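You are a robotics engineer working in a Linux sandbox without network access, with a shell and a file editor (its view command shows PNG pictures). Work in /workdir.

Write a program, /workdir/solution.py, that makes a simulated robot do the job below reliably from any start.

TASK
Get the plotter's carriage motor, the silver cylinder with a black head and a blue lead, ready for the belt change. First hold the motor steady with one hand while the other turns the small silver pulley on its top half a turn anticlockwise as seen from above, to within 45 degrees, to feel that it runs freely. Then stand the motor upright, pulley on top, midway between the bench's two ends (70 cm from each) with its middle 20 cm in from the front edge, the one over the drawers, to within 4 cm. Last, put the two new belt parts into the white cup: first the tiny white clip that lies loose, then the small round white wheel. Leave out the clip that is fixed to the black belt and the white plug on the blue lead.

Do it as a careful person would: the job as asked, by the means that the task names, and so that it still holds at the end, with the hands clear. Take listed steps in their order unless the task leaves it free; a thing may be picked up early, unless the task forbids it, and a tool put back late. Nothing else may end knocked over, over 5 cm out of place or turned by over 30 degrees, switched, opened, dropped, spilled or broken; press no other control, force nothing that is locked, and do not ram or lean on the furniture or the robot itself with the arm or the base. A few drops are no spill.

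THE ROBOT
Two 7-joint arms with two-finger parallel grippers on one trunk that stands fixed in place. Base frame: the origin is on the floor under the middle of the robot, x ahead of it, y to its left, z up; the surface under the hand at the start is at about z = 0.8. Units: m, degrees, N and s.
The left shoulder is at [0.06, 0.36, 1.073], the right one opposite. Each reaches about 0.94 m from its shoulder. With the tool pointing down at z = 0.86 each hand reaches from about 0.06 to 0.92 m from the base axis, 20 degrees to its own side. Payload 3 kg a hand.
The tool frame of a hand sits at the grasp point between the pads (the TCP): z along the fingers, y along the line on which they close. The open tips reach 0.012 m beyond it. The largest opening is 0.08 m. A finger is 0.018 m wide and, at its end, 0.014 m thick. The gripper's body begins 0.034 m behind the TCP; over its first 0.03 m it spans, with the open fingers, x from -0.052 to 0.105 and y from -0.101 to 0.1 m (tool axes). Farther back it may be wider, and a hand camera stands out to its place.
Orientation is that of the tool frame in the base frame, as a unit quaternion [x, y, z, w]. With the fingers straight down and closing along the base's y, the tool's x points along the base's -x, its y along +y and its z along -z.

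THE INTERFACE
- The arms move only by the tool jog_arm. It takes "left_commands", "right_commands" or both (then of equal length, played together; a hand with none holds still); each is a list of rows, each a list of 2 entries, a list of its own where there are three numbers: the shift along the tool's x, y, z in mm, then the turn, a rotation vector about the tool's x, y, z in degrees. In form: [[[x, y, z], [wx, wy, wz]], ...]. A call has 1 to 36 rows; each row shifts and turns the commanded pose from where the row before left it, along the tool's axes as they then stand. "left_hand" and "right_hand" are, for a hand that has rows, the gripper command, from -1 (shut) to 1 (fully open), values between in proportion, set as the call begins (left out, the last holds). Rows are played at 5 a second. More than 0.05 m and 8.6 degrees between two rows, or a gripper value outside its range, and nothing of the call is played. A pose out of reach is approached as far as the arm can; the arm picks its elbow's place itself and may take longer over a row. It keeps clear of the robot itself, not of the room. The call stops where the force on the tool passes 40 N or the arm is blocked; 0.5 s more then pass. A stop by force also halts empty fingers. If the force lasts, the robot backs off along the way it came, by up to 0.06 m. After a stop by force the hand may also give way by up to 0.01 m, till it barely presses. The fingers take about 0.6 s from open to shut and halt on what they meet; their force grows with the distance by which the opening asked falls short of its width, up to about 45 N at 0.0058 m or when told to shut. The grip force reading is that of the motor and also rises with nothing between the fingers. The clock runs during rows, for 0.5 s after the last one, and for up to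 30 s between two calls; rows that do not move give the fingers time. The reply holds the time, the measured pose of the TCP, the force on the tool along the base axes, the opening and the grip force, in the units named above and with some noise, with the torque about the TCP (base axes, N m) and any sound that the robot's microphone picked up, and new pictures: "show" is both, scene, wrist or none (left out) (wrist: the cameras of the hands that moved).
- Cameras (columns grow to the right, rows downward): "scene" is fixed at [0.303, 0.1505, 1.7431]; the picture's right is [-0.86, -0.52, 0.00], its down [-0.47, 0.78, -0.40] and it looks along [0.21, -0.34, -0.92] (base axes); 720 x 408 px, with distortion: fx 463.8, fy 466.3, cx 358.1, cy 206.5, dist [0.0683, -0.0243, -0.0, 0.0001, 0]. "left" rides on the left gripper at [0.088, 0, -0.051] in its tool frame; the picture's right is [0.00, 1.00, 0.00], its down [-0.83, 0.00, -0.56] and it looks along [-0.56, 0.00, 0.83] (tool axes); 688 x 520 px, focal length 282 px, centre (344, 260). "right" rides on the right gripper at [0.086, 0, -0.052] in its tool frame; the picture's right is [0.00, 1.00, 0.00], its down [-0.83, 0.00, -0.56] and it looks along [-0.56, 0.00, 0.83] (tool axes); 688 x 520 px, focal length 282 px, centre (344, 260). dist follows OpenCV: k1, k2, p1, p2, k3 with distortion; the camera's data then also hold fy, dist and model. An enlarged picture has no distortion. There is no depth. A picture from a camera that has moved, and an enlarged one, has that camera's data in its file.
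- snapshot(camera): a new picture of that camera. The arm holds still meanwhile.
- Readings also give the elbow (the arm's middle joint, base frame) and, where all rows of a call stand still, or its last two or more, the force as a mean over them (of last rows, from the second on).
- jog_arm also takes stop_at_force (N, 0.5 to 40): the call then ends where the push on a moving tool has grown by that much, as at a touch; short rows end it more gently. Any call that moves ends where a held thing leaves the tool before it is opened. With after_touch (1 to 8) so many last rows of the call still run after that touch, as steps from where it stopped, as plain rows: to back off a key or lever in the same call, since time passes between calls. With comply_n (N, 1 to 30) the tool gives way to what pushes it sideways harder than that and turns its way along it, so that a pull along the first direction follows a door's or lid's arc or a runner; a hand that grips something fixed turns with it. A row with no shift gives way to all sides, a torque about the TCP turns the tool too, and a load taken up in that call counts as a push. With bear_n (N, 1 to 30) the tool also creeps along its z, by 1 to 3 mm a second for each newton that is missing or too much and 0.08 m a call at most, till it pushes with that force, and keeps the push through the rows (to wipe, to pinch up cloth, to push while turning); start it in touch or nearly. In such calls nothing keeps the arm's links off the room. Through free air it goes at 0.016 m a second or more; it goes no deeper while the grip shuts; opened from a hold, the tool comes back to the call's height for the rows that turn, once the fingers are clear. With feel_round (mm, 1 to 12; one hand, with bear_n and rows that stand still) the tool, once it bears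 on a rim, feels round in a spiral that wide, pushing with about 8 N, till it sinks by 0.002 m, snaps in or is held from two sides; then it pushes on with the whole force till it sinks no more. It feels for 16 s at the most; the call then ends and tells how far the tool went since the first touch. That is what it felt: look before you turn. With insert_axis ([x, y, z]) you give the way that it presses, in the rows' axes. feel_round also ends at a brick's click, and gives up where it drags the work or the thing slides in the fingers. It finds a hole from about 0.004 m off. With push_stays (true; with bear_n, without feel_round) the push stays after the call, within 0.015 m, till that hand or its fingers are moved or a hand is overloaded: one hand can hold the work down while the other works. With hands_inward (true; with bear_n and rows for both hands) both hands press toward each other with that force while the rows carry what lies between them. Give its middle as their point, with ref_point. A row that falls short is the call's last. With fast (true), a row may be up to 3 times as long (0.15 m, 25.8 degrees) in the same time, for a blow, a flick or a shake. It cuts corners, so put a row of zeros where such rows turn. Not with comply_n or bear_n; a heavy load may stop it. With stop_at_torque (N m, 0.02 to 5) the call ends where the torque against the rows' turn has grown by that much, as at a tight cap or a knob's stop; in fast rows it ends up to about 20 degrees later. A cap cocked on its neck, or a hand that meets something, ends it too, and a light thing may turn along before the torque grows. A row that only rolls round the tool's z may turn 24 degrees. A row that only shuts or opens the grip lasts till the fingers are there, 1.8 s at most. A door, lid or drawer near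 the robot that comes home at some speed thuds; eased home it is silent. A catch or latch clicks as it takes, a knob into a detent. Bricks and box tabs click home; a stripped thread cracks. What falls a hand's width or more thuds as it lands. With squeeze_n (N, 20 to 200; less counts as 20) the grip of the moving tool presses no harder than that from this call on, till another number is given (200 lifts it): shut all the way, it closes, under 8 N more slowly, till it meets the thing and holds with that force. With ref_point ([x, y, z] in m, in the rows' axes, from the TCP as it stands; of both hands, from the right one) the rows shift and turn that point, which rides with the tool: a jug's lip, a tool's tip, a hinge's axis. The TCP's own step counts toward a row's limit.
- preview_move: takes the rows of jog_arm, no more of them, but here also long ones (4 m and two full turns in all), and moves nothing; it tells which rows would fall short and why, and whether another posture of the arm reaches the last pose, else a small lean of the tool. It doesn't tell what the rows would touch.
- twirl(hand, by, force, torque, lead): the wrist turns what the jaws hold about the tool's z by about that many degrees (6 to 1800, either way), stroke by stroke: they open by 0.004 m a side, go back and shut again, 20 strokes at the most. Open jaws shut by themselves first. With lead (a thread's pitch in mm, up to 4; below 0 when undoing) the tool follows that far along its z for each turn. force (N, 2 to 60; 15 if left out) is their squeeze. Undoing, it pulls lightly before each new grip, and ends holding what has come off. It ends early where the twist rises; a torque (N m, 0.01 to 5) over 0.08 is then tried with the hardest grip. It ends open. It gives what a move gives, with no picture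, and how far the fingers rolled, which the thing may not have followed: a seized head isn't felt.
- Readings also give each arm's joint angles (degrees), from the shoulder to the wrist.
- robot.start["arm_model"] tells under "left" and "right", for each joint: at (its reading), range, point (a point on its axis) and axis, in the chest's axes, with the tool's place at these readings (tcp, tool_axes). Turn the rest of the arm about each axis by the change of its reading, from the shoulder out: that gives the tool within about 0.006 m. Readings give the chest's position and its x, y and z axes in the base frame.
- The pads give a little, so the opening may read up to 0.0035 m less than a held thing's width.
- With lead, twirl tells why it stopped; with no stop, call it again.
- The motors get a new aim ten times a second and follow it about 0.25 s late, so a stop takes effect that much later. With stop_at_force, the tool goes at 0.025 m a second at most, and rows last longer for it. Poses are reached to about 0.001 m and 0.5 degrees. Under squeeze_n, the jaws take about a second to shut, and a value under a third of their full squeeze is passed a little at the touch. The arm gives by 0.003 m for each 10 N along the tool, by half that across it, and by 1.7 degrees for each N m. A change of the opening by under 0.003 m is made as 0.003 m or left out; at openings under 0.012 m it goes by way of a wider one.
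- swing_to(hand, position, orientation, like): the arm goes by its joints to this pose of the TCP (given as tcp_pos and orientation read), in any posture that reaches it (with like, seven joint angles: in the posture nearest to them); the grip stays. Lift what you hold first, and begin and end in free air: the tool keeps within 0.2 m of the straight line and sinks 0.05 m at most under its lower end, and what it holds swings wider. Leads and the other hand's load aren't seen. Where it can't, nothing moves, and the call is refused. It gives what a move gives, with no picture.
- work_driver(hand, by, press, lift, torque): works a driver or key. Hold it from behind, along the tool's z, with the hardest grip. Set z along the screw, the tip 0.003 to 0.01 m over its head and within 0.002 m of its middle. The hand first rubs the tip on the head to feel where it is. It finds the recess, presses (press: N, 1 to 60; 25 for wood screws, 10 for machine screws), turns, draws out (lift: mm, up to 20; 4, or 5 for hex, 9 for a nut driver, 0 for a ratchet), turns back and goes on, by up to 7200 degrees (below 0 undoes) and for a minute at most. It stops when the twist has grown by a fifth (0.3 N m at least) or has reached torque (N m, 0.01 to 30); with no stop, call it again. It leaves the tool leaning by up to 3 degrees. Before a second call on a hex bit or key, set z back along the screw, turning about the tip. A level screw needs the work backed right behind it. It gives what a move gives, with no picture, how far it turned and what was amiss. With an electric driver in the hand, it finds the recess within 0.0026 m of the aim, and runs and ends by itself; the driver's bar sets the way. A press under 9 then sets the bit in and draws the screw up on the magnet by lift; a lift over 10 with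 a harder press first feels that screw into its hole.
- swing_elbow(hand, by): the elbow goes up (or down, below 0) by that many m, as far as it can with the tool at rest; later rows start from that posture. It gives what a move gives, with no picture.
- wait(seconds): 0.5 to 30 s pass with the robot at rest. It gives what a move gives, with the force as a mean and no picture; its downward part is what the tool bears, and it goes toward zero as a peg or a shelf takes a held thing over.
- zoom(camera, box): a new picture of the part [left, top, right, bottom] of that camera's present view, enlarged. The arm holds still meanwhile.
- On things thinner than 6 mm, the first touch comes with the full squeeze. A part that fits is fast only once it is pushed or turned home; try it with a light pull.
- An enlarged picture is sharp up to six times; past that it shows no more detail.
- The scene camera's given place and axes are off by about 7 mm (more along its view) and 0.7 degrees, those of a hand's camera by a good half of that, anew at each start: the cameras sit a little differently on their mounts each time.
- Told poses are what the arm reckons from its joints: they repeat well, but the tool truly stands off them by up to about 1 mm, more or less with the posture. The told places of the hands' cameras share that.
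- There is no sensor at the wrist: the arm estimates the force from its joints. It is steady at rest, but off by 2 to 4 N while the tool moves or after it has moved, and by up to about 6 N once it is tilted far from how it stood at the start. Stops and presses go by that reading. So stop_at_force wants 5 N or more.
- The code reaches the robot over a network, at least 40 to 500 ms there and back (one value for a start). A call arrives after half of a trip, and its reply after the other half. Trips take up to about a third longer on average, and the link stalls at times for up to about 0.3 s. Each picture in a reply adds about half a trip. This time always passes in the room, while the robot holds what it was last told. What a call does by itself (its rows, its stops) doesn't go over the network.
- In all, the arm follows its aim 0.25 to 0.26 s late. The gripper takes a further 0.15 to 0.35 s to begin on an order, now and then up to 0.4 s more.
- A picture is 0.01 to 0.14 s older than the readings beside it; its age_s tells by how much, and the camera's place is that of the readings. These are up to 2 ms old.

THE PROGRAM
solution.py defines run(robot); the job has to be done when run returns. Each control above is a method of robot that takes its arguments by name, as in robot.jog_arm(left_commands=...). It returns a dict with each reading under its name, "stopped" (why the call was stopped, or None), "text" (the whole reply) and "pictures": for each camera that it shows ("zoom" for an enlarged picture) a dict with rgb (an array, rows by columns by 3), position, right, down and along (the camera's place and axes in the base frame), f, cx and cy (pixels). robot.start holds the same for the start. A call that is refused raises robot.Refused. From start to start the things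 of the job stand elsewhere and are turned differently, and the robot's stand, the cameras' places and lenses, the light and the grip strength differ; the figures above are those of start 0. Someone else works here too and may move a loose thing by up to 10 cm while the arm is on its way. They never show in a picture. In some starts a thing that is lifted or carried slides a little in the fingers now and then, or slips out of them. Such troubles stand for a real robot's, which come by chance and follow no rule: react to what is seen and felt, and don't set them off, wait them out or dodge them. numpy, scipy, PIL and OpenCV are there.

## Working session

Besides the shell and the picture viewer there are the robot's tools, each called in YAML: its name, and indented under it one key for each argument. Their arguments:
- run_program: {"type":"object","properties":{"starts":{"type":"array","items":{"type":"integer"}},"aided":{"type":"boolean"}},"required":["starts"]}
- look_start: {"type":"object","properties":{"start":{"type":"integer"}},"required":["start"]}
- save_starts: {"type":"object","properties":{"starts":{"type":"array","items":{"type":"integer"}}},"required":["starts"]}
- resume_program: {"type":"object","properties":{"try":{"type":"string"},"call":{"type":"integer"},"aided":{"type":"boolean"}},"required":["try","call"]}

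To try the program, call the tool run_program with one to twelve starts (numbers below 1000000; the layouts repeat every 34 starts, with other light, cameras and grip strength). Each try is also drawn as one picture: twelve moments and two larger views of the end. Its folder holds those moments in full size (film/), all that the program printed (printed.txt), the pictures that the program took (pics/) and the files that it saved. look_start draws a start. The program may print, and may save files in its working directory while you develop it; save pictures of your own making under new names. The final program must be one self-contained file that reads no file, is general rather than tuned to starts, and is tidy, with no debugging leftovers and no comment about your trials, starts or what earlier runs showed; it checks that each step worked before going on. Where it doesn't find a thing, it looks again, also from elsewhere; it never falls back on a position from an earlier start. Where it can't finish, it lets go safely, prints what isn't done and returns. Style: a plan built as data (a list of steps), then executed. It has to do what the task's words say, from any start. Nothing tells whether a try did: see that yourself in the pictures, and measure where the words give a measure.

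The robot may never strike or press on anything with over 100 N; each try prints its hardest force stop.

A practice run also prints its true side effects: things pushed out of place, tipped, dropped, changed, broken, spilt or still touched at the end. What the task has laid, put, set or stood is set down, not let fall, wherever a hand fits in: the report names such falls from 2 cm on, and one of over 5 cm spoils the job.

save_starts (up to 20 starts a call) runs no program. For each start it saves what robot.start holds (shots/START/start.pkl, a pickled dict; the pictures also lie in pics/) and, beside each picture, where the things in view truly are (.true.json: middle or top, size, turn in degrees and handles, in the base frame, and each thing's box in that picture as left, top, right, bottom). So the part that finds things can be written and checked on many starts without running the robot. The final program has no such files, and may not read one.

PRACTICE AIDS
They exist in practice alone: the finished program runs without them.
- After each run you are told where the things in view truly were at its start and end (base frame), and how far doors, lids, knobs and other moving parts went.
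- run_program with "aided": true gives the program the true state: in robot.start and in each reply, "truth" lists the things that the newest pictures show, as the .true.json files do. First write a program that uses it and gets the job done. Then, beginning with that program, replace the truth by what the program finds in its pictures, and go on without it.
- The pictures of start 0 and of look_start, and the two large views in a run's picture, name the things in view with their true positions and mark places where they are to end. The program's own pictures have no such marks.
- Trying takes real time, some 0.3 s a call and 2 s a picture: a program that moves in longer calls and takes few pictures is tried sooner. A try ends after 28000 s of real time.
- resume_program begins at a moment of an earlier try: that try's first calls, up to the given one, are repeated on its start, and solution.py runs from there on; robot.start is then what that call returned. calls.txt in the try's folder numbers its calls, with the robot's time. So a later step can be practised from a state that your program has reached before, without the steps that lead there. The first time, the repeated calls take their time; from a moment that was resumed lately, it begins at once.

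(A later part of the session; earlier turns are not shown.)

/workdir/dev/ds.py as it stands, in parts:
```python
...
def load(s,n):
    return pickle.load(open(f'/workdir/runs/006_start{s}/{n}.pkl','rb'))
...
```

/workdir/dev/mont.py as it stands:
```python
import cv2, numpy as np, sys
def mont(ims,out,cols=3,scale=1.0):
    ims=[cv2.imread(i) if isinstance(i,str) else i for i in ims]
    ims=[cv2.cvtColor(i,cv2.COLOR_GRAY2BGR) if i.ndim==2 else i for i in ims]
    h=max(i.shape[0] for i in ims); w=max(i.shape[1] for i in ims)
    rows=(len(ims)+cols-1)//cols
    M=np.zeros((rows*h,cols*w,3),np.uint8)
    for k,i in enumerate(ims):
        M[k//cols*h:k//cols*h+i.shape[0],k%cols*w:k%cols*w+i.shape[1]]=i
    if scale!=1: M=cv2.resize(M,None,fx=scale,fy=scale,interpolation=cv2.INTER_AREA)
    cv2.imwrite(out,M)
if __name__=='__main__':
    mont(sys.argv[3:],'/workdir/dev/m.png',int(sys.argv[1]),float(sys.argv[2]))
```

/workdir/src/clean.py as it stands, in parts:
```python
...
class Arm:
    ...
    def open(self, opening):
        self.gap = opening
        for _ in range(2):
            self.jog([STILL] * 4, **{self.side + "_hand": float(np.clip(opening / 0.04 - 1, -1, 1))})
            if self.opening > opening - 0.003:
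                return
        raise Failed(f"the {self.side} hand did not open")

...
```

```bash
cd /workdir/runs/014_start1009; ls; cut -c1-220 log.txt | grep -v "^\[.*find _ T" | sed -n 1,200p
```

```text
calls.txt
film
film.png
log.pkl
log.txt
pics
printed.txt
solution.py
[11 10s] camera_offset (_,_,_) -> ([-0.0012  0.0014  0.0056],0.7760) 
[25 26s] camera_offset (_,_,_,_) -> ([0.0036 0.001  0.0002],0.7284) 
[25 26s] survey _ -> None bench [0.34 0.02] blobs [0.551 0.121]x6 [0.493 0.124]x5 [ 0.761 -0.105]x3 [ 0.63  -0.504]x1 [ 0.548 -0.526]x2 [ 0.847 -0.213]x2 [ 0.816 -0.613]x2 [0.941 0.398]x1 [0.635 0.029]x1 [0.935 0.454]x1 
[28 39s] locate _ cup _ None -> (T(0.5640,-0.2650,0,s0.94),right,_) 
[29 39s] locate_cup _ -> None area 0 at None
[32 44s] locate _ motor _ None <72> -> (T(0.6340,-0.0070,-2,s0.83),right,_) 
[35 54s] open left 0.0800 -> None at P(0.350,0.549,1.147,f0,p0) w 0.0800 F [-1.0, 1.9, 0.1]
[36 60s] swing left P(0.603,0.056,1.000,f-244,p-75) (5,20,30,125,130,42,20) -> None at P(0.603,0.056,1.000,f-244,p-75) w 0.0800 F [-0.2, 0.3, 0.0]
[41 66s] creep left P(0.633,-0.004,0.855,f-244,p-75) -> False at P(0.633,-0.004,0.855,f-244,p-75) w 0.0800 F [-0.5, -1.4, -0.6]
[43 69s] shut left 40 -> 0.0475 at P(0.633,-0.004,0.855,f-244,p-75) w 0.0475 F [0.0, -1.3, -0.2]
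[47 73s] pulley_mark _ T(0.6345,-0.0070,0,s1.51) -> 271 
[47 73s] read_turn _ -75.8960 -> None turned 0.0 first 271.0
[49 77s] open right 0.0320 -> None at P(0.650,-0.069,1.024,f-76,p-20) w 0.0318 F [-2.1, 2.2, 1.5]
[51 81s] creep right P(0.634,-0.009,0.931,f-98,p-40) -> False at P(0.634,-0.009,0.932,f-98,p-40) w 0.0318 F [-1.6, -0.2, 1.8]
[52 84s] shut right 20 -> 0.0175 at P(0.633,-0.009,0.932,f-99,p-40) w 0.0175 F [-3.0, 1.9, 1.5]
[54 88s] open right 0.0320 -> None at P(0.635,-0.009,0.932,f-53,p-40) w 0.0325 F [-2.1, 0.2, 1.5]
[56 93s] shut right 20 -> 0.0175 at P(0.634,-0.009,0.932,f-98,p-40) w 0.0175 F [-1.4, 3.4, 2.7]
[58 97s] open right 0.0320 -> None at P(0.635,-0.009,0.932,f-54,p-40) w 0.0325 F [-0.8, 2.6, 0.7]
[60 102s] shut right 20 -> 0.0175 at P(0.633,-0.009,0.932,f-98,p-40) w 0.0175 F [-1.9, 2.1, 2.8]
[62 106s] open right 0.0320 -> None at P(0.635,-0.009,0.932,f-54,p-40) w 0.0325 F [-1.3, 1.6, 1.6]
[64 110s] shut right 20 -> 0.0175 at P(0.634,-0.009,0.932,f-99,p-40) w 0.0175 F [-5.0, 2.3, 2.9]
[66 114s] open right 0.0320 -> None at P(0.636,-0.009,0.932,f-53,p-40) w 0.0325 F [-3.0, 1.6, 0.3]
[71 118s] pulley_mark _ T(0.6345,-0.0070,0,s1.46) -> 82 
[71 118s] read_turn _ -75.8960 -> None turned 171.0 first 271.0
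[73 122s] motor_spot _ -> [0.5325 0.025 ] 
[74 125s]    TRUTH carriage motor [0.553, 0.013, 0.859] -73.0 0 moved 99
[74 125s]    TRUTH spare idler pulley [0.549, 0.121, 0.807] -6.0 0 moved 4
[74 125s]    TRUTH motor lead plug [0.481, 0.12, 0.806] 95.0 90 moved 11
[74 125s] carry _ left [7 P(0.633,-0.004,0.863,f-244,p-75)..P(0.531,0.028,0.863,f-244,p-75)] -> None top 0.863 w 0.0473 at P(0.532,0.028,0.865,f-244,p-75)
[75 126s] STOP stopped in row 3 (left hand): the force on the tool changed by as much as was asked; the commanded pose now li
[75 126s] creep left P(0.531,0.028,0.854,f-244,p-75) -> True at P(0.531,0.028,0.865,f-244,p-75) w 0.0473 F [1.4, -1.4, -1.3]
[76 128s]    TRUTH carriage motor [0.556, 0.015, 0.859] -74.0 0 moved 4
[76 128s] open left 0.0660 -> None at P(0.531,0.028,0.865,f-244,p-75) w 0.0660 F [0.2, -1.8, -2.1]
[77 130s] set_down _ left [0.5312 0.0282 0.855 ] -> None 
[78 134s] swing left P(0.350,0.550,1.150,f0,p0) (10.3000,-4.2000,5.1000,111.8000,0.4000,72.4000,15.3000) -> None at P(0.350,0.550,1.150,f0,p0) w 0.0663 F [-0.9, 0.8, -1.5]
[81 138s] locate _ motor _ T(0.5325,0.0250,0,s0.58) <72> -> (T(0.5395,0.0190,16,s0.81),right,_) 
[84 151s] open left 0.0800 -> None at P(0.350,0.550,1.150,f0,p0) w 0.0800 F [-1.8, -0.5, 0.2]
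[96 162s] open right 0.0800 -> None at P(0.352,-0.548,1.151,f0,p-0) w 0.0798 F [-2.8, 0.3, 2.5]
[106 168s]   preview: right hand would fall short: row 2 (row 2: the arm is stretched; short by 0.011 m and 0.0 degrees; no clear posture reaches the last pose from here; it does with the tool turned by [10.0, -11.0, -4.
[109 174s] locate _ cup _ T(0.5640,-0.2650,0,s0.94) -> (T(0.5640,-0.2650,0,s0.93),right,_) 
[110 174s] locate_cup _ -> None area 0 at None
[114 179s] as_part ([ 0.7642 -0.1085],61.2940,[0.016  0.0091],0.9640,0.0000,0.0000,0.0000,1) clip -> T(0.7642,-0.1085,61,s0.98) 
[114 179s] as_part ([ 0.7643 -0.1086],61.9275,[0.016  0.0093],0.9653,0.0000,0.0000,0.0000,1) clip -> T(0.7643,-0.1086,62,s0.98) 
[114 179s] locate_part _ clip -> (T(0.7643,-0.1086,62,s0.98),[]) 
[116 182s] open right 0.0272 -> None at P(0.752,-0.169,0.993,f-100,p-20) w 0.0275 F [-3.2, -0.9, 2.3]
[120 193s] creep right P(0.764,-0.106,0.816,f62,p12) -> False at P(0.764,-0.106,0.816,f62,p12) w 0.0275 F [-1.5, 0.1, 2.9]
[121 196s] shut right 25 -> 0.0083 at P(0.764,-0.106,0.816,f62,p12) w 0.0083 F [-1.4, 0.0, 3.2]
[121 196s] pick _ clip T(0.7643,-0.1086,62,s0.98) [] -> right 
[123 202s]    TRUTH spare belt clip [0.566, -0.262, 0.88] -30.0 4 moved 261
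[123 202s] carry _ right [18 P(0.761,-0.112,0.845,f62,p12)..P(0.566,-0.261,0.886,f60,p8)] -> None top 0.886 w 0.0083 at P(0.566,-0.261,0.884,f60,p8)
[123 202s] carry_to _ right [8 P(0.570,-0.255,0.832,f60,p8)..P(0.562,-0.277,0.832,f80,p-8)] <14270> -> P(0.570,-0.255,0.832,f60,p8) 
[125 205s]    TRUTH spare belt clip [0.569, -0.255, 0.825] -30.0 4 moved 56
[125 205s] creep right P(0.569,-0.256,0.832,f60,p8) -> False at P(0.570,-0.254,0.831,f60,p8) w 0.0083 F [-1.9, 0.5, 2.7]
[126 206s]    TRUTH spare belt clip [0.568, -0.256, 0.814] -31.0 0 moved 11
[126 206s] open right 0.0123 -> None at P(0.570,-0.254,0.831,f60,p8) w 0.0123 F [-1.9, 0.3, 2.8]
[128 210s] open right 0.0300 -> None at P(0.568,-0.257,0.850,f60,p8) w 0.0302 F [-2.0, -0.1, 0.7]
[132 214s] locate _ cup _ T(0.5640,-0.2650,0,s0.93) -> (T(0.5620,-0.2660,0,s0.88),right,_) 
[133 214s] locate_cup _ -> None area 200 at [0.005 0.01 ]
[136 216s] locate _ cup _ T(0.5620,-0.2660,0,s0.88) -> (T(0.5620,-0.2660,0,s0.89),right,_) 
[137 216s] locate_cup _ -> None area 242 at [0.005 0.01 ]
[141 220s] as_part ([0.5478 0.1177],45.0000,[0.0235 0.0233],0.7949,0.0831,16.4707,0.0000,1) wheel -> T(0.5478,0.1177,45,s0.89) 
[141 220s] as_part ([0.5462 0.1174],6.9530,[0.0279 0.0237],0.7578,0.0624,16.0464,0.0000,1) wheel -> None 
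[141 220s] locate_part _ wheel -> (T(0.5478,0.1177,45,s0.89),<199>) 
[143 226s] open right 0.0415 -> None at P(0.490,0.145,0.994,f-200,p-20) w 0.0413 F [-3.6, -0.4, 2.0]
[147 232s] creep right P(0.545,0.120,0.818,f-210,p-24) -> False at P(0.545,0.120,0.818,f-210,p-24) w 0.0413 F [-2.8, 0.0, 4.2]
[148 235s]    TRUTH spare idler pulley [0.547, 0.118, 0.807] -6.0 0 moved 4
[148 235s]    TRUTH motor lead plug [0.497, 0.154, 0.806] 60.0 90 moved 38
[148 235s] shut right 25 -> 0.0150 at P(0.545,0.120,0.818,f-210,p-24) w 0.0150 F [-2.8, -0.1, 4.2]
[148 235s] pick _ wheel T(0.5478,0.1177,45,s0.89) <199> -> right 
[150 238s]    TRUTH spare idler pulley [0.542, 0.126, 0.807] 18.0 0 moved 9
[150 238s]    TRUTH motor lead plug [0.491, 0.156, 0.806] 62.0 90 moved 6
[150 238s] STOP stopped in row 5 (right hand): the held thing left the tool; the commanded pose is now the measured one
[150 238s] carry RAISED Failed('stopped in row 5 (right hand): the held thing left the tool; the commanded pose is now the measured one')
[150 238s] carry_to RAISED Failed('stopped in row 5 (right hand): the held thing left the tool; the commanded pose is now the measured one')
[152 242s] open left 0.0800 -> None at P(0.349,0.548,1.150,f0,p-0) w 0.0800 F [-0.7, 0.1, 0.2]
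[152 242s] let_go _ -> None 
[155 245s] locate _ cup _ T(0.5620,-0.2660,0,s0.89) -> (T(0.5620,-0.2670,0,s0.89),right,_) 
[156 245s] locate_cup _ -> None area 189 at [0.004 0.009]
[163 249s] as_part ([0.541  0.1229],90.0000,[0.0234 0.0231],0.7984,0.0868,19.6706,0.0000,1) wheel -> T(0.5410,0.1229,90,s0.86) 
[163 249s] as_part ([0.541  0.1229],144.4623,[0.0236 0.0235],0.8139,0.0715,12.9470,3.5424,1) wheel -> T(0.5410,0.1229,144,s0.89) 
[163 249s] locate_part _ wheel -> (T(0.5410,0.1229,144,s0.89),<220>) 
[165 256s] open right 0.0415 -> None at P(0.485,0.156,0.991,f-210,p-20) w 0.0415 F [-2.2, -1.7, -0.1]
[169 268s] creep right P(0.542,0.124,0.815,f-51,p0) -> False at P(0.543,0.124,0.816,f-51,p0) w 0.0415 F [-2.8, 0.0, 3.0]
[170 270s]    TRUTH spare idler pulley [0.54, 0.126, 0.807] 16.0 0 moved 2
[170 270s]    TRUTH motor lead plug [0.489, 0.156, 0.806] 63.0 90 moved 2
[170 270s] shut right 25 -> 0.0150 at P(0.541,0.124,0.816,f-50,p-0) w 0.0150 F [-6.2, -0.3, 2.2]
[170 270s] pick _ wheel T(0.5410,0.1229,144,s0.89) <220> -> right 
[172 280s]    TRUTH carriage motor [0.526, -0.035, 0.859] 83.0 0 moved 58
[172 280s]    TRUTH spare belt clip [0.576, -0.267, 0.814] -36.0 0 moved 14
[172 280s]    TRUTH rinsing cup [0.57, -0.276, 0.828] 133.0 0 moved 13
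[172 280s]    TRUTH spare idler pulley [0.562, -0.266, 0.872] -13.0 0 moved 398
[172 280s]    TRUTH motor lead plug [0.54, -0.224, 0.838] 39.0 41 moved 385
[173 281s] carry _ right [29 P(0.542,0.124,0.815,f-51,p0)..P(0.562,-0.267,0.882,f-80,p0)] -> None top 0.910 w 0.0150 at P(0.562,-0.267,0.881,f-80,p-0)
[173 281s] carry_to _ right [8 P(0.562,-0.267,0.842,f-80,p0)..P(0.560,-0.279,0.843,f-100,p8)] <14024> -> P(0.562,-0.267,0.842,f-80,p0) 
[176 284s]    TRUTH carriage motor [0.527, -0.044, 0.859] 88.0 0 moved 9
[176 284s]    TRUTH spare belt clip [0.579, -0.274, 0.814] -39.0 0 moved 8
[176 284s]    TRUTH rinsing cup [0.574, -0.283, 0.828] 130.0 0 moved 8
[176 284s]    TRUTH spare idler pulley [0.57, -0.274, 0.871] -13.0 0 moved 11
[176 284s]    TRUTH motor lead plug [0.546, -0.23, 0.841] 39.0 47 moved 9
[176 284s] carry _ right [6 P(0.562,-0.267,0.882,f-80,p0)..P(0.570,-0.276,0.882,f-80,p0)] -> None top 0.882 w 0.0150 at P(0.570,-0.276,0.880,f-80,p0)
[176 284s] carry_to _ right [8 P(0.570,-0.276,0.842,f-80,p0)..P(0.564,-0.266,0.843,f-60,p-8)] <14024> -> P(0.570,-0.276,0.842,f-80,p0) 
[179 287s]    TRUTH carriage motor [0.528, -0.052, 0.859] 90.0 0 moved 8
[179 287s]    TRUTH spare belt clip [0.581, -0.278, 0.814] -41.0 0 moved 4
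[179 287s]    TRUTH rinsing cup [0.575, -0.287, 0.828] 128.0 0 moved 4
[179 287s]    TRUTH spare idler pulley [0.574, -0.28, 0.872] -13.0 0 moved 7
[179 287s]    TRUTH motor lead plug [0.551, -0.234, 0.844] 37.0 50 moved 6
[179 287s] carry _ right [6 P(0.570,-0.276,0.882,f-80,p0)..P(0.574,-0.282,0.882,f-80,p0)] -> None top 0.882 w 0.0150 at P(0.574,-0.282,0.881,f-80,p-0)
[179 287s] carry_to _ right [8 P(0.574,-0.282,0.842,f-80,p0)..P(0.576,-0.270,0.843,f-100,p-8)] <14024> -> P(0.574,-0.282,0.842,f-80,p0) 
[181 289s]    TRUTH carriage motor [0.531, -0.069, 0.859] 92.0 0 moved 17
[181 289s]    TRUTH spare belt clip [0.582, -0.282, 0.816] -42.0 2 moved 5
[181 289s]    TRUTH rinsing cup [0.575, -0.289, 0.829] 127.0 2 moved 2
[181 289s]    TRUTH spare idler pulley [0.576, -0.285, 0.834] -13.0 0 moved 38
[181 289s]    TRUTH motor lead plug [0.562, -0.239, 0.863] -8.0 120 moved 23
[181 289s] creep right P(0.575,-0.286,0.842,f-80,p0) -> False at P(0.576,-0.287,0.842,f-80,p0) w 0.0150 F [-6.5, 2.5, 3.7]
[182 292s]    TRUTH spare belt clip [0.584, -0.275, 0.815] -42.0 1 moved 7
[182 292s]    TRUTH spare idler pulley [0.577, -0.284, 0.832] -13.0 31 moved 2
[182 292s]    TRUTH motor lead plug [0.561, -0.241, 0.863] -2.0 118 moved 2
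[182 292s] open right 0.0190 -> None at P(0.576,-0.287,0.842,f-80,p0) w 0.0190 F [-1.9, 2.4, 1.7]
[183 292s]    TRUTH spare belt clip [0.586, -0.267, 0.815] -46.0 6 moved 8
[183 292s]    TRUTH spare idler pulley [0.582, -0.28, 0.824] -19.0 74 moved 10
[183 292s]    TRUTH motor lead plug [0.559, -0.246, 0.864] -16.0 133 moved 5
[184 294s] open right 0.0300 -> None at P(0.576,-0.286,0.848,f-80,p0) w 0.0300 F [-3.2, 1.5, 1.3]
[188 298s] locate _ cup _ T(0.5740,-0.2820,0,s0.55) -> (T(0.5770,-0.2900,0,s0.81),right,_) 
[189 298s] locate_cup _ -> None area 708 at [0.009 0.012]
[195 306s] locate _ motor _ T(0.5395,0.0190,16,s0.81) <72> -> (T(0.5485,-0.0810,182,s0.83),right,_) 
[198 312s] locate _ motor _ T(0.5485,-0.0810,182,s0.83) <72> -> (T(0.5475,-0.0800,182,s0.83),right,_) 
[201 321s] open left 0.0800 -> None at P(0.349,0.548,1.150,f0,p-0) w 0.0800 F [0.2, 1.8, 0.0]
[202 326s] swing left P(0.567,-0.012,1.000,f74,p-75) (5,20,30,125,130,42,20) -> None at P(0.567,-0.013,1.000,f74,p-75) w 0.0800 F [-1.8, -0.6, 0.6]
[207 332s] creep left P(0.548,-0.077,0.855,f74,p-75) -> False at P(0.548,-0.077,0.855,f74,p-75) w 0.0800 F [-2.3, -0.6, 0.8]
[209 334s] shut left 40 -> 0.0478 at P(0.548,-0.077,0.855,f74,p-75) w 0.0478 F [-2.3, -0.7, 0.5]
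[209 334s] motor_spot _ -> [0.5476 0.0152] 
[210 336s]    TRUTH carriage motor [0.532, 0.025, 0.867] 93.0 0 moved 95
[210 336s]    TRUTH spare belt clip [0.58, -0.178, 0.814] -25.0 0 moved 89
[210 336s]    TRUTH rinsing cup [0.577, -0.2, 0.828] 148.0 0 moved 88
[210 336s]    TRUTH spare idler pulley [0.576, -0.192, 0.823] -9.0 83 moved 88
[210 336s]    TRUTH motor lead plug [0.545, -0.17, 0.864] -17.0 138 moved 77
[210 336s] carry _ left [6 P(0.548,-0.077,0.863,f74,p-75)..P(0.548,0.019,0.863,f74,p-75)] -> None top 0.863 w 0.0478 at P(0.548,0.018,0.863,f74,p-75)
[211 338s]    TRUTH carriage motor [0.532, 0.025, 0.859] 93.0 0 moved 8
[211 338s]    TRUTH rinsing cup [0.578, -0.198, 0.828] 148.0 0 moved 2
[211 338s] creep left P(0.548,0.019,0.854,f74,p-75) -> False at P(0.548,0.018,0.855,f74,p-75) w 0.0478 F [-1.3, -0.9, -0.2]
[212 339s] open left 0.0660 -> None at P(0.548,0.018,0.854,f74,p-75) w 0.0658 F [-1.0, -0.2, 0.8]
[213 342s] set_down _ left [0.548  0.0186 0.855 ] -> None 
[214 345s] swing left P(0.350,0.550,1.150,f0,p0) (10.3000,-4.2000,5.1000,111.8000,0.4000,72.4000,15.3000) -> None at P(0.350,0.550,1.150,f0,p0) w 0.0658 F [-0.6, 0.7, 0.0]
[217 349s] locate _ motor _ T(0.5476,0.0152,182,s0.83) <72> -> (T(0.5486,0.0142,182,s0.83),right,_) 
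```

```bash
cd /workdir/runs/014_start1007; grep -n "STOP\|RAISED\|preview\|survey\|REFUSED" log.txt | cut -c1-260; cat printed.txt | head -30
```

```text
3:[25 34s] survey _ -> None bench [ 0.3909 -0.0831] blobs [0.587 0.024]x5 [ 0.675 -0.038]x1 [0.561 0.086]x5 [ 0.673 -0.462]x2 [ 0.594 -0.627]x2 [ 0.895 -0.31 ]x2 [ 0.866 -0.711]x1 [ 0.989 -0.19 ]x1
40:[75 148s] STOP stopped in row 5 (left hand): the force on the tool changed by as much as was asked; the commanded pose now li
98:[185 330s] STOP stopped in row 26 (right hand): the held thing left the tool; the commanded pose is now the measured one
99:[185 330s] carry RAISED Failed('stopped in row 26 (right hand): the held thing left the tool; the commanded pose is now the measured one')
100:[185 330s] carry_to RAISED Failed('stopped in row 26 (right hand): the held thing left the tool; the commanded pose is now the measured one')
117:[203 356s] pick RAISED Failed('the wheel is no longer where it was')
128:[237 401s]   preview: right hand would fall short: row 2 (row 2: the arm is stretched; short by 0.024 m and 0.0 degrees; no clear posture reaches the last pose from here; it does with the tool turned by [20.0, -21.0, -8.0]
129:[237 401s] survey _ -> None bench [ 0.3909 -0.0831] blobs [0.555 0.098]x4 [ 0.691 -0.195]x3 [ 0.679 -0.604]x1 [ 0.597 -0.626]x2 [ 0.895 -0.312]x2 [ 0.867 -0.712]x2
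look the bench over again: the right hand fell short of its aim
put the wheel into the cup: stopped in row 26 (right hand): the held thing left the tool; the commanded pose is now the measured one
put the wheel into the cup: the wheel is no longer where it was
The job is done.
clock 464 calls 266 real 800
```

```bash
cd /workdir/runs/014_start1007; sed -n 38,70p log.txt | cut -c1-200; cd /workdir/dev; python3 - <<'E'
import pickle
L=pickle.load(open('/workdir/runs/014_start1007/log.pkl','rb'))
for i in range(80,112):
    nm,kw,d=L[i]
    if nm in('jog_arm','swing_to'):
        print(i,nm,[ (k,len(v) if isinstance(v,list) else v) for k,v in kw.items()], d.get('right_tcp_pos'), d.get('right_joint angles'), d.get('stopped'), d['text'][:150].replace('\n',' '))
    else: print(i,nm, d.get('text','')[:100].replace('\n',' '))
E
```

```text
[75 148s]    TRUTH carriage motor [0.597, -0.093, 0.859] -97.0 2 moved 4
[75 148s]    TRUTH motor lead plug [0.552, 0.097, 0.806] 73.0 90 moved 4
[75 148s] STOP stopped in row 5 (left hand): the force on the tool changed by as much as was asked; the commanded pose now li
[75 148s] creep left P(0.580,-0.078,0.853,f-237,p-75) -> True at P(0.581,-0.077,0.857,f-237,p-75) w 0.0475 F [-0.5, -0.6, -3.6]
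[76 150s]    TRUTH carriage motor [0.596, -0.091, 0.859] -97.0 0 moved 2
[76 150s] open left 0.0660 -> None at P(0.581,-0.077,0.857,f-237,p-75) w 0.0655 F [-0.7, -0.4, -0.1]
[77 153s] set_down _ left [ 0.5803 -0.0781  0.855 ] -> None 
[78 158s] swing left P(0.350,0.550,1.150,f0,p0) (18.0000,5.4000,4.6000,109.6000,-0.5000,65.0000,22.7000) -> None at P(0.350,0.550,1.150,f0,p0) w 0.0655 F [-2.4, 0.3, -0.3]
[81 162s] find _ T(0.5839,-0.0801,355,s0.58) 0.1300 <72> -> T(0.5829,-0.0781,354,s0.82) MOTOR
[81 162s] locate _ motor _ T(0.5839,-0.0801,355,s0.58) <72> -> (T(0.5829,-0.0781,354,s0.82),right,_) 
[84 174s] open left 0.0800 -> None at P(0.350,0.550,1.150,f0,p0) w 0.0796 F [-1.2, 0.5, -0.2]
[96 191s] open right 0.0800 -> None at P(0.348,-0.548,1.149,f-0,p0) w 0.0800 F [-0.8, -0.2, 1.9]
[108 204s] open right 0.0800 -> None at P(0.690,-0.079,1.089,f0,p-22) w 0.0800 F [-0.7, -2.0, 1.1]
[109 206s] open left 0.0800 -> None at P(0.351,0.550,1.148,f-0,p0) w 0.0796 F [-2.2, 1.0, 0.1]
[109 206s] let_go _ -> None 
[137 245s] find _ T(0.6009,-0.3711,0,s0.90) 0.1300 (0) -> T(0.6009,-0.3701,0,s0.90) CUP
[137 245s] locate _ cup _ T(0.6009,-0.3711,0,s0.90) -> (T(0.6009,-0.3701,0,s0.90),right,_) 
[138 245s] locate_cup _ -> None area 0 at None
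[141 250s] find _ T(0.5829,-0.0781,354,s0.82) 0.0080 -> T(0.5829,-0.0731,354,s0.79) MOTOR
[141 250s] find _ T(0.6009,-0.3701,0,s0.90) 0.0080 -> T(0.5949,-0.3821,0,s0.00) CUP
[142 250s] as_part ([0.5515 0.0988],162.6460,[0.0185 0.0123],0.9737,0.0377,4.1563,0.0000,1) clip -> None 
[142 250s] as_part ([0.5516 0.0987],162.8973,[0.0187 0.0124],0.9682,0.0375,4.0276,0.0000,1) clip -> None 
[145 253s] find _ T(0.5829,-0.0781,354,s0.82) 0.0080 -> T(0.5829,-0.0721,354,s0.73) MOTOR
[145 253s] find _ T(0.6009,-0.3701,0,s0.90) 0.0080 -> T(0.5979,-0.3661,0,s0.00) CUP
[148 258s] find _ T(0.5829,-0.0781,354,s0.82) 0.0080 -> T(0.5769,-0.0901,354,s0.00) MOTOR
[148 258s] find _ T(0.6009,-0.3701,0,s0.90) 0.0080 -> T(0.6029,-0.3701,0,s0.76) CUP
[149 258s] as_part ([ 0.6757 -0.4619],104.9314,[0.016  0.0094],0.9728,0.0224,0.0000,0.0000,1) clip -> T(0.6757,-0.4619,105,s0.94) 
[149 258s] as_part ([ 0.6757 -0.462 ],104.9314,[0.0161 0.0094],0.9728,0.0205,0.0000,0.0000,1) clip -> T(0.6757,-0.4620,105,s0.94) 
[149 258s] locate_part _ clip -> (T(0.6757,-0.4619,105,s0.94),<257>) 
[151 265s] open right 0.0302 -> None at P(0.662,-0.524,0.992,f-100,p-20) w 0.0300 F [-0.3, -1.9, 0.7]
[154 269s] find _ T(0.6757,-0.4619,105,s0.94) 0.0200 -> T(0.6747,-0.4604,105,s0.89) PART
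[155 273s] creep right P(0.675,-0.459,0.816,f-90,p12) -> False at P(0.674,-0.457,0.815,f-90,p12) w 0.0300 F [0.7, -1.1, 0.8]
[156 276s] shut right 25 -> 0.0081 at P(0.674,-0.457,0.816,f-90,p12) w 0.0081 F [0.3, -1.8, 1.1]
80 jog_arm [('right_commands', 13)] [0.6178, -0.1369, 1.045] [4.0, 13.6, 13.5, 105.3, 17.6, 67.4, 69.1] None clock: 162.5 left_tcp_pos: [0.3498, 0.5501, 1.1502] left_orientation: [0.0, 1.0, -0.001, 0.0] left_ft_force: [-2.2, 0.1, -0.2] left_torque: [0.02, -0.
81 snapshot taken
82 preview_move every row is in reach
83 jog_arm [('right_commands', 13)] [0.3499, -0.5475, 1.1483] [-11.4, -41.2, -16.9, 143.2, -11.5, 76.9, -21.4] None clock: 172.0 left_tcp_pos: [0.3498, 0.5502, 1.1501] left_orientation: [0.0, 1.0, -0.001, 0.0] left_ft_force: [-1.4, 0.4, 0.0] left_torque: [0.09, -0.0
84 jog_arm [('left_commands', 4), ('left_hand', 1.0)] [0.3499, -0.5476, 1.1483] [-11.4, -41.2, -16.9, 143.2, -11.5, 76.9, -21.4] None clock: 174.0 left_tcp_pos: [0.3498, 0.5502, 1.1502] left_orientation: [0.0, 1.0, -0.001, 0.0] left_ft_force: [-1.2, 0.5, -0.2] left_mean force: [-1.26
85 preview_move every row is in reach
86 jog_arm [('left_commands', 4)] [0.3489, -0.5475, 1.149] [-11.5, -41.3, -16.9, 143.2, -11.5, 76.9, -21.4] None clock: 175.9 left_tcp_pos: [0.4019, 0.4097, 1.1797] left_orientation: [-0.002, 0.993, 0.003, -0.121] left_ft_force: [-1.3, 1.1, -1.1] left_torque: [-0
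87 snapshot taken
88 preview_move every row is in reach
89 jog_arm [('left_commands', 9)] [0.3494, -0.5476, 1.1487] [-11.5, -41.3, -16.9, 143.2, -11.5, 76.9, -21.4] None clock: 180.2 left_tcp_pos: [0.4213, 0.0804, 1.0707] left_orientation: [0.003, 0.981, -0.002, -0.192] left_ft_force: [-1.0, 1.2, 1.4] left_torque: [-0.
90 snapshot taken
91 preview_move every row is in reach
92 jog_arm [('left_commands', 8)] [0.349, -0.5478, 1.1488] [-11.5, -41.3, -16.9, 143.2, -11.5, 76.9, -21.4] None clock: 183.5 left_tcp_pos: [0.6905, 0.2108, 1.0909] left_orientation: [-0.001, 0.981, 0.001, -0.191] left_ft_force: [-2.0, 0.9, 1.7] left_torque: [-0.
93 snapshot taken
94 preview_move every row is in reach
95 jog_arm [('left_commands', 13)] [0.3493, -0.5475, 1.1488] [-11.5, -41.3, -16.9, 143.2, -11.5, 77.0, -21.4] None clock: 188.0 left_tcp_pos: [0.3507, 0.5499, 1.1478] left_orientation: [0.001, 1.0, 0.0, 0.003] left_ft_force: [-3.3, 0.2, -0.6] left_torque: [-0.07, -
96 jog_arm [('right_commands', 4), ('right_hand', 1.0)] [0.3481, -0.5483, 1.1487] [-11.6, -41.4, -17.0, 143.3, -11.6, 77.0, -21.5] None clock: 190.8 left_tcp_pos: [0.3508, 0.5499, 1.1476] left_orientation: [0.0, 1.0, 0.0, 0.002] left_ft_force: [-3.0, 0.0, -1.0] left_mean force: [-3.13,
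97 preview_move every row is in reach
98 jog_arm [('right_commands', 3)] [0.4022, -0.4895, 1.1801] [-6.9, -26.3, -9.3, 126.7, -7.4, 93.1, -14.2] None clock: 192.6 left_tcp_pos: [0.3504, 0.55, 1.1479] left_orientation: [0.0, 1.0, 0.001, 0.002] left_ft_force: [-3.2, 0.4, -0.1] left_torque: [-0.01, -0.
99 snapshot taken
100 preview_move every row is in reach
101 jog_arm [('right_commands', 8)] [0.4213, -0.2196, 1.0692] [6.1, -14.8, 10.9, 132.3, 8.9, 83.6, 13.6] None clock: 196.0 left_tcp_pos: [0.3508, 0.5502, 1.1475] left_orientation: [0.0, 1.0, 0.0, 0.002] left_ft_force: [-2.4, 0.6, -1.0] left_torque: [-0.16, -0.
102 snapshot taken
103 preview_move every row is in reach
104 jog_arm [('right_commands', 8)] [0.6918, -0.3594, 1.0924] [-1.9, 31.5, 2.9, 68.1, -1.5, 102.4, 0.9] None clock: 199.2 left_tcp_pos: [0.3506, 0.5501, 1.1476] left_orientation: [0.001, 1.0, 0.0, 0.002] left_ft_force: [-2.2, 1.1, -0.1] left_torque: [-0.2, -0
105 snapshot taken
106 preview_move every row is in reach
107 jog_arm [('right_commands', 8)] [0.6902, -0.0792, 1.0894] [18.2, 54.0, 9.0, 30.8, 2.0, 115.5, 25.3] None clock: 202.7 left_tcp_pos: [0.3507, 0.5501, 1.1476] left_orientation: [0.0, 1.0, 0.0, 0.002] left_ft_force: [-2.3, 1.2, 0.3] left_torque: [-0.18, -0.0
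108 jog_arm [('right_commands', 4), ('right_hand', 1.0)] [0.6901, -0.0794, 1.0894] [18.2, 54.0, 9.0, 30.8, 2.0, 115.5, 25.3] None clock: 204.3 left_tcp_pos: [0.3509, 0.5499, 1.1476] left_orientation: [0.001, 1.0, 0.0, 0.002] left_ft_force: [-2.4, 1.1, 0.1] left_mean force: [-2.36
109 jog_arm [('left_commands', 4), ('left_hand', 1.0)] [0.6901, -0.0794, 1.0894] [18.2, 54.0, 9.0, 30.8, 2.0, 115.5, 25.3] None clock: 206.0 left_tcp_pos: [0.3509, 0.5499, 1.1476] left_orientation: [0.001, 1.0, 0.0, 0.002] left_ft_force: [-2.2, 1.0, 0.1] left_mean force: [-2.35
110 preview_move every row is in reach
111 jog_arm [('right_commands', 15)] [0.3506, -0.5497, 1.1508] [-12.0, -40.6, -16.6, 142.5, -11.1, 77.2, -22.3] None clock: 211.3 left_tcp_pos: [0.3508, 0.5502, 1.1478] left_orientation: [0.0, 1.0, 0.0, 0.002] left_ft_force: [-2.1, 1.2, 0.0] left_torque: [-0.14, -0.1
```

```bash
cd /workdir/dev; python3 lg.py 3 0.7 rgb 014_start1009:30,31,80,140,141,162; ls /workdir/runs/014_start1009/pics | head -3; grep -n "snapshot\|zoom" /workdir/runs/014_start1009/calls.txt | cut -c1-60 | tr '\n' ';'
```

```text
000_left.json
000_left.png
000_right.json
5:5 4.7 s snapshot;8:8 8.0 s snapshot;11:11 10.3 s snapshot;16:16 17.6 s snapshot;19:19 20.1 s snapshot;22:22 22.6 s snapshot;25:25 25.8 s snapshot;28:28 39.1 s snapshot;29:29 39.4 s zoom;32:32 44.2 s snapshot;38:38 60.2 s snapshot;40:40 62.4 s snapshot;42:42 66.0 s snapshot;46:46 73.4 s snapshot;47:47 74.2 s zoom;70:70 117.6 s snapshot;71:71 118.3 s zoom;81:81 138.5 s snapshot;87:87 152.1 s snapshot;90:90 154.6 s snapshot;93:93 157.0 s snapshot;99:99 163.5 s snapshot;102:102 165.9 s snapshot;105:105 168.2 s snapshot;109:109 174.4 s snapshot;110:110 174.7 s zoom;113:113 178.6 s snapshot;114:114 179.1 s zoom;119:119 190.0 s snapshot;124:124 201.9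 s snapshot;132:132 214.4 s snapshot;133:133 214.7 s zoom;136:136 215.6 s snapshot;137:137 215.9 s zoom;140:140 219.9 s snapshot;141:141 220.2 s zoom;146:146 229.3 s snapshot;155:155 244.9 s snapshot;156:156 245.2 s zoom;159:159 247.9 s snapshot;162:162 249.1 s snapshot;163:163 249.4 s zoom;168:168 264.5 s snapshot;174:174 280.6 s snapshot;177:177 283.6 s snapshot;180:180 286.7 s snapshot;188:188 297.9 s snapshot;189:189 298.1 s zoom;192:192 300.6 s snapshot;195:195 306.3 s snapshot;198:198 311.8 s snapshot;204:204 325.8 s snapshot;206:206 328.0 s snapshot;208:208 331.6 s snapshot;217:217 349.4 s snapshot;Traceback (most recent call last):
  File "/workdir/dev/lg.py", line 33, in <module>
    v=g.view(i)
  File "/workdir/dev/lg.py", line 21, in view
    v=s.raw(i); v.mount(s.off[v.side]); v.classify(s.wood[v.side]); return v
  File "/workdir/dev/lg.py", line 17, in raw
    nm,kw,d=s.L[i]; h=kw['camera']; p=dict(d['pictures'].get('zoom') or d['pictures'][h]); p['rgb']=cv2.imdecode(p['rgb'],1)
                      ~~^^^^^^^^^^
KeyError: 'camera'
```

```bash
cd /workdir/dev; python3 lg.py 3 0.8 rgb 014_start1009:32,81,140,141,162,163
```

```text
(no output)
```

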